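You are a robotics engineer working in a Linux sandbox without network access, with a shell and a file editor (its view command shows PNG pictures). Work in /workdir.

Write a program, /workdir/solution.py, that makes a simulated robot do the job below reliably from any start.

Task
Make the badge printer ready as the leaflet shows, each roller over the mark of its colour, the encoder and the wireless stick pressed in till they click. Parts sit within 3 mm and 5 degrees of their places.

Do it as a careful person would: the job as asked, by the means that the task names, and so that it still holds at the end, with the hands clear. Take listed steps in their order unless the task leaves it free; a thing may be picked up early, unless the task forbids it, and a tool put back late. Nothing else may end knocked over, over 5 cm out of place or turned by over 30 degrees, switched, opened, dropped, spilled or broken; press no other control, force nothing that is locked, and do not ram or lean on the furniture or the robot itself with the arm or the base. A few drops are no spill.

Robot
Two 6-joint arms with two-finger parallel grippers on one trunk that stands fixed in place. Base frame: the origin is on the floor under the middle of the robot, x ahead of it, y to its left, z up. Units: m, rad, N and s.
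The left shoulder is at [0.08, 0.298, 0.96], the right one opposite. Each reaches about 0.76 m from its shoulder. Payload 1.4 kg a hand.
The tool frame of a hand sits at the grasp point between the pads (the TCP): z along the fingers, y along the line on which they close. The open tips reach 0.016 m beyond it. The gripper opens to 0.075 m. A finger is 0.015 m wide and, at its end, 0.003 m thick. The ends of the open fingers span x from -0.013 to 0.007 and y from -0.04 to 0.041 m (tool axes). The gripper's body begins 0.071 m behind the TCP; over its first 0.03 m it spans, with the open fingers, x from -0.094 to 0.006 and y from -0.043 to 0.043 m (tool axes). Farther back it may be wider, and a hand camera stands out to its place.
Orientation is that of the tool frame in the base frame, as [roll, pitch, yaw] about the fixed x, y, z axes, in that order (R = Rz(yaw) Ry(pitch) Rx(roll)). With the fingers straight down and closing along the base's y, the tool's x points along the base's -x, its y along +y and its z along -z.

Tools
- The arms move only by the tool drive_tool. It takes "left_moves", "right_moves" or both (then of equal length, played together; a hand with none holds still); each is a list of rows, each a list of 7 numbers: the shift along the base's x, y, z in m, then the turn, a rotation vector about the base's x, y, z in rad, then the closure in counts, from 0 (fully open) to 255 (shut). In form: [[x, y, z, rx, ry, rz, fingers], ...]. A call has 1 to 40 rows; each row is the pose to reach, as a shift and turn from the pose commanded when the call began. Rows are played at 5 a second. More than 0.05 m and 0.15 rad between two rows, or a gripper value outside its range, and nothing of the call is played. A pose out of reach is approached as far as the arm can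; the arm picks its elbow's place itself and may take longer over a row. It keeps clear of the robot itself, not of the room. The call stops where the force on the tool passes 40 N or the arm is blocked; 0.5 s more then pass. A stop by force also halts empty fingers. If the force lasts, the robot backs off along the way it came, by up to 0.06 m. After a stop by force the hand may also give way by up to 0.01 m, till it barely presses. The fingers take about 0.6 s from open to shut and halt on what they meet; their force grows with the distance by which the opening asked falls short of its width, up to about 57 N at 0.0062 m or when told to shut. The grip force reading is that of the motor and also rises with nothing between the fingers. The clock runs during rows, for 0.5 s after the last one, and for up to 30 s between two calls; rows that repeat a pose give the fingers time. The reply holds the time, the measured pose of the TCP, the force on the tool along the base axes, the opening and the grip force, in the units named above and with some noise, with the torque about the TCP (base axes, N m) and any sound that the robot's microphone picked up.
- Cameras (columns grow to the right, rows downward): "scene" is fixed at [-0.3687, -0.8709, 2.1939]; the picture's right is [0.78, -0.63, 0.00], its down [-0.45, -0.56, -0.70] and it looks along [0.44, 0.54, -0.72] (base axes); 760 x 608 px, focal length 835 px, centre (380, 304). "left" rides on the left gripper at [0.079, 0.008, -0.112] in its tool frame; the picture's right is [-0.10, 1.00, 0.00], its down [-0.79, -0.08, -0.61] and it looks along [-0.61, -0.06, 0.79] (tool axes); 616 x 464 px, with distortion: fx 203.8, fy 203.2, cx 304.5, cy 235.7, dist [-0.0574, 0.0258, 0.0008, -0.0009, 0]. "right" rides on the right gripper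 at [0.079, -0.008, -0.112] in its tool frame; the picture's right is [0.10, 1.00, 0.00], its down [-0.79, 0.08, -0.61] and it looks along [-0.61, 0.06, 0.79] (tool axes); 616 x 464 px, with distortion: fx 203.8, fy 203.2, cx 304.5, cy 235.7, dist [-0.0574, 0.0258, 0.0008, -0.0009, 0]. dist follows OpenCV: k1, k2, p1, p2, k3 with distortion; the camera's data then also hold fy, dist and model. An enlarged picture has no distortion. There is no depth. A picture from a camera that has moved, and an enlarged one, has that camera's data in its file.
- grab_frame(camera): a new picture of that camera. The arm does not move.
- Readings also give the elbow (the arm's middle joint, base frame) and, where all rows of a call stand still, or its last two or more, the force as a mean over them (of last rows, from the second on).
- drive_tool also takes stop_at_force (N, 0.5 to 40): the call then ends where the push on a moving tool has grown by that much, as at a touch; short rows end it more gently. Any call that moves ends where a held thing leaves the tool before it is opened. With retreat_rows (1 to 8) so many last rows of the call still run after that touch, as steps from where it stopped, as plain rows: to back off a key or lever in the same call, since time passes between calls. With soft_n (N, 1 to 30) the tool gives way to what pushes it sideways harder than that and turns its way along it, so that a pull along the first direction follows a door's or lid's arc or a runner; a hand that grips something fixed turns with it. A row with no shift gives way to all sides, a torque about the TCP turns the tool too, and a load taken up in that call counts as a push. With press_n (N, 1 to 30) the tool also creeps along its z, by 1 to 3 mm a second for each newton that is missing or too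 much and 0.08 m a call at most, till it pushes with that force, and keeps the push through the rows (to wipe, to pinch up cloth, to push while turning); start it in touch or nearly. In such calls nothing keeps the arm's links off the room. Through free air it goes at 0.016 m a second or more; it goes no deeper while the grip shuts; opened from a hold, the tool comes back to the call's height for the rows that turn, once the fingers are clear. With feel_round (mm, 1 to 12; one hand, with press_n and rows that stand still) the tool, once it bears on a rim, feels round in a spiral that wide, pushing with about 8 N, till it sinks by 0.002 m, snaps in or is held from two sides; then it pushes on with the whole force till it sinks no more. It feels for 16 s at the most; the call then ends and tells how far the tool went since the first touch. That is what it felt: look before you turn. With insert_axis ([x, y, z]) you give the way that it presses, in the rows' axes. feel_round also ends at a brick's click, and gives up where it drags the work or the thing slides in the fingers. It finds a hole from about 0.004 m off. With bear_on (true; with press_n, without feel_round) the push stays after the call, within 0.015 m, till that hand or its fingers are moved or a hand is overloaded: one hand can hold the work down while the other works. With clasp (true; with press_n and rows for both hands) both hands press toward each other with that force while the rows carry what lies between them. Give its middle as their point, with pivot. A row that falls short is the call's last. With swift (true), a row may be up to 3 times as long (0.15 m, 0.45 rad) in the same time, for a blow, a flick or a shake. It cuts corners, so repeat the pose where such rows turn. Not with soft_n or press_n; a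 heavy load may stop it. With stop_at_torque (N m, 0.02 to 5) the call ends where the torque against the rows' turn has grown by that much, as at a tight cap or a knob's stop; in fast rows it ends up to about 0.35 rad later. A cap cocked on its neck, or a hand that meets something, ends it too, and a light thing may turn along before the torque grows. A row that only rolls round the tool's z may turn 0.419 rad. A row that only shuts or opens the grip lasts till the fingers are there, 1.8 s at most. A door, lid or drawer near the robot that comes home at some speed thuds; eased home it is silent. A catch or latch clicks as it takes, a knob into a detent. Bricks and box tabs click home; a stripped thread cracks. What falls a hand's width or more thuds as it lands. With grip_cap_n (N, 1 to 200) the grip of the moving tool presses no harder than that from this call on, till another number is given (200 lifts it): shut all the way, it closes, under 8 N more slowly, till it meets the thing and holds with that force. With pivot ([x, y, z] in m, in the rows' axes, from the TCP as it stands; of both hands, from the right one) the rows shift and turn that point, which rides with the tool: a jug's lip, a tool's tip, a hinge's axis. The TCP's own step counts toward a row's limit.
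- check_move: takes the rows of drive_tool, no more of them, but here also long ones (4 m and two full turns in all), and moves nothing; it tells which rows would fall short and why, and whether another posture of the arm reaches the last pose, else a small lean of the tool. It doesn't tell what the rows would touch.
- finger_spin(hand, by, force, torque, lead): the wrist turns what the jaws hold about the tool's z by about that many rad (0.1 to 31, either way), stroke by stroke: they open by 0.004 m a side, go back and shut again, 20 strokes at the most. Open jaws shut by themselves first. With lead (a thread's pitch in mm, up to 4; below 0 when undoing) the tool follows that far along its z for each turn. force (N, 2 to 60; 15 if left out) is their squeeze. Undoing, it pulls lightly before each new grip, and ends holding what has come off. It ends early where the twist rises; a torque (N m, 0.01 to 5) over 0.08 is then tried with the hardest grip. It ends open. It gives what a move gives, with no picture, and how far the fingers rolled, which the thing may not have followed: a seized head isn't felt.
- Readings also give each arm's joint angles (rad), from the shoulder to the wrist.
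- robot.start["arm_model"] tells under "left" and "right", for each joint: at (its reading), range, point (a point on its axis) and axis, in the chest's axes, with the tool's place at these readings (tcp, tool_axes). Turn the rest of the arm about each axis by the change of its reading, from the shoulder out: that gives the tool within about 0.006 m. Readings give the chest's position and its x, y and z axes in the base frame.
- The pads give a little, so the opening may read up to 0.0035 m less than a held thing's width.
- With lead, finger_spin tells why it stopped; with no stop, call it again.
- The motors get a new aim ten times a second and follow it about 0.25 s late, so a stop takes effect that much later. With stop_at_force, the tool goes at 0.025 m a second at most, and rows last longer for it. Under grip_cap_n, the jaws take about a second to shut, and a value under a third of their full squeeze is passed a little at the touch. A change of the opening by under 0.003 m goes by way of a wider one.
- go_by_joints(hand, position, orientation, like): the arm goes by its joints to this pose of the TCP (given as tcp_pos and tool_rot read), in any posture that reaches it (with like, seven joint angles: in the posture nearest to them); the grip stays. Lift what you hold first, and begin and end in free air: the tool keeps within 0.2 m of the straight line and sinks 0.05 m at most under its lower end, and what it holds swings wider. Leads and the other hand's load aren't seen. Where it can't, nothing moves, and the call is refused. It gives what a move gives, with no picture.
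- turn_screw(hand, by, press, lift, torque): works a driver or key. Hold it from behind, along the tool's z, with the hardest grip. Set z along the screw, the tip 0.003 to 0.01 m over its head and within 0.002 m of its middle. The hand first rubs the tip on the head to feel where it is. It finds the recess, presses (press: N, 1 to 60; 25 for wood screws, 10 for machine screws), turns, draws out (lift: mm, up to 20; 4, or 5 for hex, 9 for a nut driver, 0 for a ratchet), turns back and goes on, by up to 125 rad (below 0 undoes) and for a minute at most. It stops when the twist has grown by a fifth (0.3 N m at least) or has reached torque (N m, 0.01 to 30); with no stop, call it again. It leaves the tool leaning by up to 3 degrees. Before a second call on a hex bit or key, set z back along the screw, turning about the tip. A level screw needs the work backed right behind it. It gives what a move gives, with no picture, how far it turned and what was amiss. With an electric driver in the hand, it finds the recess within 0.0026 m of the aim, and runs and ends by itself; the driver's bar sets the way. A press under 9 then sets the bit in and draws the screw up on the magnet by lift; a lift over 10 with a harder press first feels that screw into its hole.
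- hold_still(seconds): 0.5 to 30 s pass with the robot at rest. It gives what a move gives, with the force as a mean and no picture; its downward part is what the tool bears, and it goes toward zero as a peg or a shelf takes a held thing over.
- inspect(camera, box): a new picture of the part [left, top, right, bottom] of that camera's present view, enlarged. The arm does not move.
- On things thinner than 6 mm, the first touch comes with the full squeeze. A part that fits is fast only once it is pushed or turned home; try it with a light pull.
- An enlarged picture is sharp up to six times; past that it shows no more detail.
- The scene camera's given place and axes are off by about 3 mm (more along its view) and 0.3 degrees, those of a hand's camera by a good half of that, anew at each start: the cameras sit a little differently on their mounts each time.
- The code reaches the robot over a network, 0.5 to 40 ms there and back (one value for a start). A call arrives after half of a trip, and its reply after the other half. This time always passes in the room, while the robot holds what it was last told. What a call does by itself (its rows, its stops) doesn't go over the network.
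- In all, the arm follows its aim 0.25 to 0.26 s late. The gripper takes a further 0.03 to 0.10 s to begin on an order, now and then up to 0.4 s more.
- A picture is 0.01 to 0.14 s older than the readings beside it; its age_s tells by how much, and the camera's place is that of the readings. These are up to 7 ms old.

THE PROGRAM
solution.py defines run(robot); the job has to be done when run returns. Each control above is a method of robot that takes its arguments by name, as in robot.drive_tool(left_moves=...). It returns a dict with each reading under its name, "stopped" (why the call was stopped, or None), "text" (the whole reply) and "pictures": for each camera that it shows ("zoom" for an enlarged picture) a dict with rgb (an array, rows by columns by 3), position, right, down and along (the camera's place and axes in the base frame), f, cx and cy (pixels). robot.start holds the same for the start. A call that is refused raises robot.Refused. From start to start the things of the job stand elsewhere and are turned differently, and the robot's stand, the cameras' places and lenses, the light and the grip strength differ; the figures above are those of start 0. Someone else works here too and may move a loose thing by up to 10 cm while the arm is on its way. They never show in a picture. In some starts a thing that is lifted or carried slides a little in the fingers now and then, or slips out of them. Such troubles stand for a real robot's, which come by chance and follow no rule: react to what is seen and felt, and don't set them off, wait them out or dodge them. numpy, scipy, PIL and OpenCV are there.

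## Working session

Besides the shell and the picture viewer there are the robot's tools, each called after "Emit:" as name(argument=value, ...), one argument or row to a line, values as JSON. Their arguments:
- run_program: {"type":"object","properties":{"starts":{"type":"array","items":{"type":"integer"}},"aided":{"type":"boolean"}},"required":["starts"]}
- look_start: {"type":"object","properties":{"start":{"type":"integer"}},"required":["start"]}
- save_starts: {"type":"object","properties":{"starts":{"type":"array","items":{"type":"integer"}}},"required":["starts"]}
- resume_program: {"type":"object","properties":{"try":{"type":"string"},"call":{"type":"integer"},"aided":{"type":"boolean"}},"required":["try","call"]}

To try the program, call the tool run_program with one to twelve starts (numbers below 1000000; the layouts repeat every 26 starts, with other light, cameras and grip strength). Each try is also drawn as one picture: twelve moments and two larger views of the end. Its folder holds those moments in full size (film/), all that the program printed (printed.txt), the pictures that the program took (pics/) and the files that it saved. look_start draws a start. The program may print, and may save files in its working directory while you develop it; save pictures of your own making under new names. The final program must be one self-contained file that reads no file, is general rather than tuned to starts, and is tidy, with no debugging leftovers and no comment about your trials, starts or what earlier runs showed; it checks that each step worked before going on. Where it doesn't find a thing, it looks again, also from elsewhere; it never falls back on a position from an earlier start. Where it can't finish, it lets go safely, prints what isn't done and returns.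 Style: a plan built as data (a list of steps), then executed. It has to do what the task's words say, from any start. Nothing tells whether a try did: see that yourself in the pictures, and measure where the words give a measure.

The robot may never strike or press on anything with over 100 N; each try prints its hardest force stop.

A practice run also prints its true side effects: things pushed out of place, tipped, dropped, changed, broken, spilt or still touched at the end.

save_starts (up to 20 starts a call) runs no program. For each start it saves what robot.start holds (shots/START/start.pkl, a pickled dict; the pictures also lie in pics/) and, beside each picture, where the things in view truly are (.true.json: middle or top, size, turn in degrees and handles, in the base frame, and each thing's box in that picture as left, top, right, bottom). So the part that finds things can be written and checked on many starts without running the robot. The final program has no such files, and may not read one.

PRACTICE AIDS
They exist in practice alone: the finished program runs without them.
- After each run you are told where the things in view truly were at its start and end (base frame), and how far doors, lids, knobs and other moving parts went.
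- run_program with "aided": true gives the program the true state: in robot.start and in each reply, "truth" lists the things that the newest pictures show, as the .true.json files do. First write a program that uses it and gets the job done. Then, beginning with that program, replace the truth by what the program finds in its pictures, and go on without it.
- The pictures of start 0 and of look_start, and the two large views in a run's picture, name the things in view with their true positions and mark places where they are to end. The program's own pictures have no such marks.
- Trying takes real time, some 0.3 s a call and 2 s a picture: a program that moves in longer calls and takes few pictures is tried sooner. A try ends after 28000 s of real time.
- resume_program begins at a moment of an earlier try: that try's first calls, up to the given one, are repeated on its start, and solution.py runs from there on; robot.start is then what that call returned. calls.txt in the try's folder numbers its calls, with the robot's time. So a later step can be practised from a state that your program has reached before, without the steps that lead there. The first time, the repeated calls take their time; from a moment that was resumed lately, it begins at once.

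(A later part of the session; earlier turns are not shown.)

```bash
cd /workdir/runs; for r in 029_start22 029_start23 029_start24 029_start25; do echo == $r; grep -E "^(PLAN|SAY|SHOVE|DONE)|!!" $r/log.txt | uniq | cut -c1-170; done; ls 029_start22; head -c 600 ../dev/layouts.json; echo; cat ../dev/leaflets.json; grep -h FOUND 028_start2[01]/log.txt 029_start2*/log.txt | cut -c1-80
```

```text
== 029_start22
PLAN feed roller left cost0.3 w22 gap 39 tilt15d q[ 10  26 112  27  -3   4] -> tilt15d q[-12  50  54  61  -5  -6] to [526.5 215.1 810.7]  c50 0.3s
DONE feed roller True [-0.1 0.4 -0.1 -0.0 -0.0 -0.1] t187
PLAN cleaning roller left cost0.3 w16 gap 34 tilt15d q[ 19  24 113  27  -1  11] -> tilt15d q[-19  51  51  63  -6 -12] to [527.1 164.0 811.2]  c70 0.3s
DONE cleaning roller True [0.3 -0.2 0.1 0.0 0.0 0.0] t225
PLAN encoder left cost0.5 w30 gap 48 tilt10u q[ 23  25 118  44   4 -33] -> tilt10u q[ -7  52  52  74   8 -91] to [526.9 190.5 801.3]  c90 0.2s
SAY encoder: it does not go in
PLAN encoder left cost1.7 w30 gap 48 tilt30d q[ -9  33 102  41  27  88] -> tilt30d q[-10  51  52  71  27  84] to [527.1 190.6 798.5]  c244 0.2s
   !! ['heard: snap']
DONE encoder True [0.0 0.0 0.0 -0.0 -0.0 0.3] t586
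PLAN ribbon cassette left cost0.1 w58 gap 75 tilt10u q[ 33  52  68  67 -10  49] -> tilt10u q[ -7  50  49  79   8 -91] to [527.3 190.5 825.6]  c294 0.7s
DONE ribbon cassette True [0.3 0.2 -0.0 0.0 0.0 -0.1] t632
PLAN hood left cost0.3 w56 gap 74 tilt25d q[26 50 55 50  5 22] -> tilt25d q[-17  36  66  54  -8 -10] to [527.3 190.4 798.7]  c318 1.2s
DONE hood True [0.3 -0.2 -0.2 0.0 -0.0 -0.3] t681
PLAN hopper right cost1.3 w2 gap 19 tilt35d q[ 15  49  69  31 -17 -33] -> tilt35d q[38 51 50 49 22 29] to [529.4 59.8 799.3]  c342 0.6s
DONE hopper True [-0.2 0.1 -0.1 -0.1 -0.0 -0.2] t746
PLAN card stack left cost2.9 w54 gap 72 tilt25u q[-63  72  32  72 -27 103] -> tilt25u q[ -17   53   45   74   22 -103] to [529.3 60.1 844.2]  c375 1.7s
DONE card stack True [-0.4 0.1 -0.0 -0.0 -0.0 0.3] t827
PLAN card weight right cost2.2 w28 gap 46 tilt45d q[ 14  25 124  13  44  61] -> tilt45d q[44 52 52 39 31 30] to [529.2 60.3 822.3]  c411 0.4s
DONE card weight True [-0.0 0.0 0.0 0.0 0.0 -0.0] t883
PLAN hopper lid left cost0.5 w10 gap 27 tilt25u q[-52  45  88  63 -20  51] -> tilt25u q[ -17   53   46   73   22 -103] to [529.1 60.5 845.3]  c438 0.5s
DONE hopper lid True [-0.1 0.1 -0.0 0.0 -0.0 -0.1] t941
PLAN catcher right cost2.6 w60 gap 75 tilt5d q[  7  59  51  67  -3 -64] -> tilt5d q[ 38  38  90  46   1 -10] to [348.1 -79.1 740.0]  c462 11.7s
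PLAN catcher left cost0.0 w60 gap 75 tilt0u q[-49  58  52  70  -2 -87] -> tilt0d q[-6 51 51 77 -2 91] to [524.8 320.6 798.7]  c481 0.7s
DONE catcher True [0.2 0.2 -0.0 0.0 0.0 0.0] t1037
PLAN wireless stick left cost0.0 w9 gap 27 tilt0u q[-15  35  91  54  -2 -95] -> tilt0u q[  6  39  71  70  -2 -78] to [476.6 320.2 798.9]  c502 0.3s
   !! ['heard: snap']
DONE wireless stick True [0.5 -0.0 0.0 0.0 0.0 0.1] t1092
SAY The printer is ready.
== 029_start23
PLAN feed roller right cost1.3 w22 gap 39 tilt40d q[52 61 52 50 34 55] -> tilt40d q[29 55 52 39 17 21] to [586.1 -37.8 813.1]  c20 0.8s
DONE feed roller True [-0.0 0.0 -0.1 0.0 0.0 0.1] t105
PLAN cleaning roller right cost3.0 w16 gap 34 tilt55d q[58 71 38 48 49 55] -> tilt55d q[26 43 84  3 20 13] to [586.9 -89.8 810.1]  c41 3.6s
DONE cleaning roller True [0.1 0.2 0.1 0.0 0.0 0.0] t148
PLAN encoder right cost4.1 w25 gap 33 skew-19/0 tilt35d q[ 30  55  61  44 -28 -50] -> tilt35d q[26 55 48 47 14 19] to [586.4 -63.8 800.3]  c62 5.5s
   !! ['heard: snap']
DONE encoder True [-0.1 -0.1 -0.1 -0.0 -0.0 0.5] t198
PLAN ribbon cassette left cost6.2 w58 gap 75 tilt0u q[  3  32 102  44  -1  77] -> tilt0d q[-14  36  94  47  -1  11] to [384.2 238.7 740.0]  c86 3.2s
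PLAN ribbon cassette right cost3.6 w29 gap 47 tilt45d q[62 63 54 21 -4 -6] -> tilt45d q[32 52 52 38 21 22] to [586.4 -63.5 827.6]  c105 2.2s
PLAN ribbon cassette right cost3.7 w29 gap 47 tilt45d q[59 67 47 24 -7 -8] -> tilt45d q[32 52 53 37 21 22] to [585.3 -64.0 827.7]  c124 1.8s
DONE ribbon cassette True [0.2 0.2 -0.4 0.0 -0.1 0.2] t329
PLAN hood left cost3.8 w14 gap 32 tilt75d q[-13  48  99 -42 -29  -8] -> tilt75d q[-23  63  44  15  62  32] to [585.2 -64.0 797.7]  c148 1.4s
SAY hood: it does not go in
PLAN hood left cost2.4 w56 gap 74 tilt60d q[-18  38  99 -12 -35 -22] -> tilt60d q[-45  54  53  20 -38 -25] to [585.1 -63.1 797.8]  c378 0.9s
DONE hood True [-0.0 -0.2 -0.3 0.0 -0.1 -0.1] t818
PLAN hopper right cost0.8 w2 gap 19 tilt25d q[ -5  27 105  26   3   6] -> tilt25d q[ 6 50 51 57  1  3] to [587.1 -193.7 797.7]  c413 0.5s
DONE hopper True [-0.3 -0.1 -0.0 0.1 0.0 0.2] t868
PLAN card stack none
SAY Stopped: no grasp reaches it. Not done: put the blank cards into the hopper; lay the weight on the cards; put the lid on the hopper; stand the catcher in its place; p
== 029_start24
PLAN feed roller left cost0.3 w22 gap 39 tilt20d q[  6  23 114  21  10  36] -> tilt20d q[-6 50 53 53 -3 -2] to [564.4 260.6 810.6]  c20 0.4s
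DONE feed roller True [0.2 0.1 0.1 0.0 0.0 -0.1] t110
PLAN cleaning roller left cost0.5 w16 gap 34 tilt20d q[ 13  28 107  26  12  43] -> tilt20d q[-12  51  51  54  -5  -8] to [564.4 208.0 813.9]  c44 0.6s
DONE cleaning roller True [0.3 -0.4 0.1 0.0 0.0 0.0] t153
PLAN encoder left cost1.3 w18 gap 36 tilt20d q[-16  22 116  19   8  30] -> tilt20d q[-9 49 53 54 -4 -5] to [564.5 233.7 801.0]  c68 0.4s
   !! ['heard: snap']
DONE encoder True [0.1 0.1 -0.0 -0.0 0.0 0.1] t197
PLAN ribbon cassette left cost1.7 w29 gap 47 tilt20d q[38 49 70 42 11 40] -> tilt20d q[-3 47 52 57 -2  1] to [564.5 233.6 828.0]  c90 0.8s
DONE ribbon cassette True [0.3 -0.2 -0.5 0.0 0.0 0.5] t249
PLAN hood left cost5.4 w14 gap 32 tilt60d q[ 20  66  44   6 -12  -3] -> tilt60d q[45 45 79 19 52 55] to [504.8 569.2 740.0]  c120 1.5s
PLAN hood left cost0.3 w56 gap 74 tilt25d q[ 27  51  53  52 -17 -32] -> tilt25d q[-9 41 56 53 -5 -5] to [564.3 234.0 798.4]  c139 0.9s
DONE hood True [0.1 0.2 -0.4 0.0 0.0 -0.1] t346
PLAN hopper right cost5.4 w60 gap 75 tilt45d q[26 65 46 33 21 25] -> tilt45d q[28 46 84 10  4  6] to [554.8 -30.8 740.0]  c169 4.6s
PLAN hopper left cost1.2 w2 gap 19 tilt35d q[-35  56  54  35  17  32] -> tilt35d q[-30  49  53  42 -18 -22] to [568.4 103.8 798.8]  c187 0.5s
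DONE hopper True [-0.7 0.4 -0.2 0.0 -0.0 -0.2] t446
PLAN card stack left cost5.2 w54 gap 72 tilt45d q[-55  33 112 -12 -19 -16] -> tilt45d q[-10  59  30  77  43  81] to [568.9 103.8 843.7]  c215 29.2s
DONE card stack True [0.1 -0.4 0.4 -0.0 0.0 0.1] t573
PLAN card weight right cost3.2 w10 gap 27 tilt0u q[  9  55  61  69  -1 -78] -> tilt0d q[ 25  56  58  71  -1 -18] to [429.8 -130.8 740.0]  c270 1.2s
PLAN card weight left cost0.6 w28 gap 46 tilt30d q[-51  58  53  34  -4  -1] -> tilt30d q[-25  48  53  46 -13 -18] to [568.9 103.6 822.3]  c291 0.5s
DONE card weight True [-0.0 -0.0 0.0 0.0 -0.0 -0.0] t683
PLAN hopper lid left cost0.6 w36 gap 54 tilt30d q[-34  33 101  22  21  50] -> tilt30d q[-25  47  49  51 -13 -18] to [569.3 103.9 845.2]  c324 0.5s
DONE hopper lid True [-0.3 0.4 0.1 -0.0 0.0 -0.2] t737
PLAN catcher right cost3.9 w3 gap 20 tilt25d q[ 4 60 51 51 11 28] -> tilt25d q[35 43 82 55 24 82] to [429.8 -55.8 740.0]  c355 7.6s
PLAN catcher left cost0.5 w3 gap 20 tilt0d q[-51  58  52  66  -1  89] -> tilt0d q[ 1 52 49 75 -1 95] to [563.2 365.1 799.2]  c372 0.6s
DONE catcher True [-0.5 0.3 0.2 0.0 -0.0 0.1] t853
PLAN wireless stick left cost0.0 w9 gap 27 tilt0d q[-18  41  80  56  -1  47] -> tilt0d q[ 1 47 57 73 -2 95] to [515.2 364.1 799.3]  c410 0.3s
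   !! ['heard: snap']
DONE wireless stick True [0.4 0.2 -0.1 -0.0 0.0 -0.0] t917
SAY The printer is ready.
== 029_start25
PLAN feed roller left cost0.8 w22 gap 39 tilt20d q[-19  19 123  19  -5 -17] -> tilt20d q[-23  53  51  59  -8 -24] to [536.1 108.7 809.9]  c20 0.3s
   !! ['stopped in row 13 (left hand): the held thing left the tool; the commanded pose is now the measured one']
SAY feed roller: it slipped out of the fingers
PLAN feed roller left cost1.0 w22 gap 39 tilt16d q[-17  18 122  24  -1 -17] -> tilt15d q[-22  55  45  67  -5 -24] to [531.6 111.9 812.1]  c69 0.4s
DONE feed roller True [-0.5 -0.1 -0.2 0.0 -0.0 -0.3] t236
PLAN cleaning roller left cost1.8 w16 gap 34 tilt20d q[ -9  17 126  17  -1  -8] -> tilt20d q[-28  57  41  65  -8 -29] to [531.7 60.0 815.1]  c92 0.3s
DONE cleaning roller True [-0.4 -0.4 -0.2 0.0 -0.0 -0.0] t276
PLAN encoder left cost0.6 w30 gap 48 tilt30d q[-48  27 112  22 -22 -52] -> tilt30d q[-20  56  44  70  29  65] to [531.7 85.9 799.2]  c112 0.2s
   !! ['heard: snap']
DONE encoder True [0.0 -0.0 -0.0 0.0 0.0 0.2] t330
PLAN ribbon cassette left cost0.4 w58 gap 75 tilt20u q[12 58 61 79 -8 22] -> tilt20u q[ -14   53   48   74   20 -107] to [531.9 85.9 826.3]  c139 0.7s
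DONE ribbon cassette True [-0.1 0.2 0.0 0.0 0.0 -0.2] t375
PLAN hood left cost0.4 w56 gap 74 tilt30d q[22 52 54 49 17 28] -> tilt30d q[-27  41  60  53 -12 -27] to [531.6 86.1 799.3]  c162 0.9s
DONE hood True [0.1 -0.1 -0.4 0.0 -0.0 0.1] t430
PLAN hopper right cost1.3 w60 gap 75 tilt40d q[  6  59  53  31 -15 -21] -> tilt40d q[ 16  52  49  66 -39 -71] to [532.4 -45.0 799.3]  c188 0.5s
SAY hopper: it has been moved
PLAN hopper right cost1.0 w2 gap 19 tilt30d q[15 59 47 66 28 68] -> tilt30d q[26 42 66 46 12 20] to [532.2 -45.1 799.3]  c192 0.5s
DONE hopper True [-0.3 -0.1 -0.2 0.0 0.0 0.3] t484
PLAN card stack right cost1.9 w54 gap 72 tilt40d q[ 12  33 110  -3  -2  -4] -> tilt40d q[ 20  54  43  68 -38 -68] to [532.4 -45.0 832.2]  c213 1.1s
   !! ['stopped in row 10 (right hand): the held thing left the tool; the commanded pose is now the measured one']
SAY card stack: it slipped out of the fingers
PLAN card stack right cost1.9 w54 gap 72 tilt40d q[ 16  37 104   2  14  16] -> tilt40d q[ 20  55  43  68 -38 -68] to [532.5 -45.2 832.3]  c238 1.7s
DONE card stack True [0.1 -0.0 0.1 0.0 0.0 -0.1] t609
PLAN card weight right cost0.6 w28 gap 46 tilt30d q[-15  29 107  41 -31 -87] -> tilt30d q[30 47 55 51 14 24] to [532.6 -45.1 822.4]  c258 0.5s
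DONE card weight True [0.9 -0.1 0.5 0.0 0.0 -0.1] t667
PLAN hopper lid right cost0.6 w36 gap 54 tilt30d q[ 49  33 100  49  29  91] -> tilt30d q[30 46 53 56 14 24] to [532.8 -45.4 845.3]  c288 0.6s
DONE hopper lid True [-0.1 -0.1 -0.0 -0.0 -0.0 -0.2] t714
PLAN catcher left cost1.3 w3 gap 20 tilt35d q[-55  61  51  33   0  -3] -> tilt35d q[-6 31 91 23 -3 -7] to [531.1 216.0 799.6]  c313 0.6s
   !! ['stopped in row 10 (left hand): the held thing left the tool; the commanded pose is now the measured one']
SAY catcher: it slipped out of the fingers
PLAN catcher left cost1.4 w3 gap 20 tilt35d q[-55  62  48  34   0  -3] -> tilt35d q[-6 32 90 23 -3 -6] to [531.1 215.7 799.6]  c340 0.7s
DONE catcher True [-0.2 0.3 0.1 -0.0 -0.1 -0.1] t837
PLAN wireless stick left cost0.0 w9 gap 27 tilt0d q[-39  29 100  50   1  79] -> tilt0u q[ -6  40  69  71   1 -98] to [483.0 215.6 799.7]  c365 0.3s
   !! ['heard: snap']
DONE wireless stick True [-0.7 -0.4 -0.1 0.0 -0.0 0.0] t899
SAY The printer is ready.
calls.txt
film
film.png
log.pkl
log.txt
pics
printed.txt
solution.py
{"0": {"feed roller": {"name": "feed roller", "centre": [0.331, 0.367, 0.757], "size": [0.022, 0.076, 0.022], "yaw": -91.0, "tilt": 13, "foot_top_z": [0.744, 0.77], "box": [398, 378, 439, 403]}, "cleaning roller": {"name": "cleaning roller", "centre": [0.332, 0.415, 0.757], "size": [0.016, 0.076, 0.016], "yaw": -91.0, "tilt": 12, "foot_top_z": [0.747, 0.766], "box": [385, 400, 428, 423]}, "ribbon cassette": {"name": "ribbon cassette", "centre": [0.442, 0.677, 0.754], "size": [0.13, 0.058, 0.028], "yaw": 147.0, "tilt": 0, "foot_top_z": [0.74, 0.768], "box": [223, 472, 298, 575]}, "printer hood"
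{"0": [256.9783453050719, -37.89894966036711, 5.449952442560474], "1": [300.1257019402324, 12.934989233221671, 0.6199328202074896], "2": [265.51341535038483, -46.12155805132741, 1.6125236416063409], "3": [233.74733325927176, 62.833146739126526, -5.094238312946387], "4": [269.7990932643729, -62.11175158372139, 3.127522903328917], "5": [286.34835743119714, 70.21666373021793, 0.482671531112737], "6": [180.27349662754875, -6.837647369431821, 1.9417843548522364], "7": [307.66620976937963, 14.21251558200895, 1.755897508352729], "8": [210.9681421669176, -29.64461449933503, 4.024078892063617], "9": [243.33460344922452, 49.11712119723714, 11.347424852744354], "10": [291.8976423869701, 33.13625504472886, -2.5955405113881302], "11": [269.61544708922304, 53.127277234228245, 4.29607881589958], "12": [233.67456778389416, 50.31773849650796, -5.573589388007651], "13": [229.47134047411487, -93.47514845116626, 6.4845360036240445], "14": [261.3419831103486, 9.22117041128645, 4.883319503242533], "15": [297.7057875505798, -14.290325279622332, 5.9843796008855685], "16": [285.1048125348676, -61.54477309620324, -3.2457199001368355], "17": [192.40614109935083, 28.69982494543924, 2.058160895346298], "18": [273.7290582119888, -35.84045917865243, 12.263328987028482], "19": [289.05696162587367, 27.586681493520615, 0.2900745259641996]}FOUND printer [531.7 86.0 0.3], leaflet [772.1 142.8 -16.5], roller rest [344.8 
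FOUND printer [531.6 85.7 0.3], leaflet [772.0 142.5 -16.4], roller rest [344.8 
FOUND printer [531.8 85.6 0.3], leaflet [772.2 142.7 -16.4], roller rest [345.1 
```

Emit:
save_starts(
  starts=[20,21,22,23,24,25],
)

```text
shots/20: start.pkl, pics/000_scene.true.json, pics/000_right.true.json, pics/000_left.true.json
shots/21: start.pkl, pics/000_scene.true.json, pics/000_right.true.json, pics/000_left.true.json
shots/22: start.pkl, pics/000_scene.true.json, pics/000_right.true.json, pics/000_left.true.json
shots/23: start.pkl, pics/000_scene.true.json, pics/000_right.true.json, pics/000_left.true.json
shots/24: start.pkl, pics/000_scene.true.json, pics/000_right.true.json, pics/000_left.true.json
shots/25: start.pkl, pics/000_scene.true.json, pics/000_right.true.json, pics/000_left.true.json
```

```bash
cd /workdir/dev; ls; wc -l src/*; cat mk.sh; cat layouts.json | head -c 1500; echo; cat leaflets.json | head -c 600
```

```text
aided.py
bundle.py
col.py
devlog.py
e1.py
e2.py
e3.py
e4.py
ed.py
exp1.py
exp10.py
exp2.py
exp3.py
exp4.py
exp5.py
exp6.py
exp7.py
exp8.py
exp9.py
fake.py
fr.py
h_job_old.py
kin0.py
kin1.py
lay.py
layouts.json
leaflets.json
lib.py
m1.png
m2.png
mk.sh
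models_p.py
models_q.py
mont.py
o1.txt
o2.txt
ov.png
ov.py
ov0.png
ov1.png
ov12.png
ov16.png
ov4.png
ov8.png
ov_012_start2.png
ov_015_start0.png
ov_015_start5.png
ov_015_start9.png
rv.py
sh11.png
sh15.png
sh19.png
sh7.png
sh8.png
sim.py
src
src_bak1
src_bak2
src_bak3
src_bak4
src_bak5
src_bak6
t1.py
t10.py
t11.py
t12.py
t13.py
t14.py
t15.py
t16.py
t17.py
t18.py
t19.py
t2.pkl
t2.py
t20.py
t21.py
t22.pkl
t22.py
t23.py
t24.py
t25.py
t26.py
t27.py
t28.py
t29.py
t3.pkl
t3.py
t30.py
t31.py
t32.py
t33.py
t34.py
t35.py
t36.py
t37.py
t38.py
t39.py
t4.py
t40.py
t41.py
t42.py
t43.py
t44.py
t45.py
t46.py
t47.py
t48.py
t49.py
t5.py
t50.py
t51.py
t52.py
t53.py
t54.py
t55.py
t56.py
t57.py
t58.py
t59.py
t6.py
t7.py
t8.py
t9.py
top.py
tri.py
   261 src/a_geom.py
   115 src/b_arm.py
   216 src/c_vision.py
   194 src/d_things.py
   345 src/e_motion.py
   240 src/f_plan.py
   124 src/f_shove.py
   258 src/g_find.py
   379 src/h_job.py
  2132 total
#!/bin/bash
# usage: mk.sh extra.py...
cd /workdir/dev
python - "$@" <<'P'
import sys,glob,json
s=''.join(open(f).read() for f in sorted(glob.glob('src/*.py')))
for f in sys.argv[1:]:
    if f=='aided.py':
        L={int(k):{n:[*e['centre'][:2],e['yaw']] for n,e in v.items()} for k,v in json.load(open('layouts.json')).items()}
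        L[4].update({'badge printer':[.58,.13,-90],'stick stand':L[4]['wireless stick']}); L[8]['badge printer']=[.53,.18,-90]
        s+='\nLAY='+repr(L)+'\n'
    s+='\n'+open(f).read()
open('../solution.py','w').write(s); compile(s,'s','exec')
P
{"0": {"feed roller": {"name": "feed roller", "centre": [0.331, 0.367, 0.757], "size": [0.022, 0.076, 0.022], "yaw": -91.0, "tilt": 13, "foot_top_z": [0.744, 0.77], "box": [398, 378, 439, 403]}, "cleaning roller": {"name": "cleaning roller", "centre": [0.332, 0.415, 0.757], "size": [0.016, 0.076, 0.016], "yaw": -91.0, "tilt": 12, "foot_top_z": [0.747, 0.766], "box": [385, 400, 428, 423]}, "ribbon cassette": {"name": "ribbon cassette", "centre": [0.442, 0.677, 0.754], "size": [0.13, 0.058, 0.028], "yaw": 147.0, "tilt": 0, "foot_top_z": [0.74, 0.768], "box": [223, 472, 298, 575]}, "printer hood": {"name": "printer hood", "centre": [0.607, 0.552, 0.78], "size": [0.146, 0.086, 0.08], "yaw": 86.0, "tilt": 0, "foot_top_z": [0.74, 0.82], "box": [161, 355, 268, 463]}, "card hopper": {"name": "card hopper", "centre": [0.607, -0.008, 0.766], "size": [0.093, 0.06, 0.052], "yaw": 177.0, "tilt": 0, "foot_top_z": [0.74, 0.792], "box": [348, 197, 398, 233]}, "blank card stack": {"name": "blank card stack", "centre": [0.481, -0.15, 0.75], "size": [0.086, 0.054, 0.02], "yaw": 120.0, "tilt": 0, "foot_top_z": [0.74, 0.76]}, "card weight": {"name": "card weight", "centre": [0.428, -0.275, 0.75], "size": [0.082, 0.052, 0.02], "yaw": 68.0, "tilt": 0, "foot_top_z": [0.74, 0.76], "box": [482, 174, 509, 198]}, "hopper lid": {"name": "hopper lid", "centre": [0.355, 0.085, 0.751], "size": [0.093, 0.06, 0.023], "yaw": -175.0, "tilt": 0, "foot_top_z": [0.74, 0.763], "box": [438, 276, 490, 303]}, "card ca
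{"0": [256.9783453050719, -37.89894966036711, 5.449952442560474], "1": [300.1257019402324, 12.934989233221671, 0.6199328202074896], "2": [265.51341535038483, -46.12155805132741, 1.6125236416063409], "3": [233.74733325927176, 62.833146739126526, -5.094238312946387], "4": [269.7990932643729, -62.11175158372139, 3.127522903328917], "5": [286.34835743119714, 70.21666373021793, 0.482671531112737], "6": [180.27349662754875, -6.837647369431821, 1.9417843548522364], "7": [307.66620976937963, 14.21251558200895, 1.755897508352729], "8": [210.9681421669176, -29.64461449933503, 4.024078892063617], "9": [2
```

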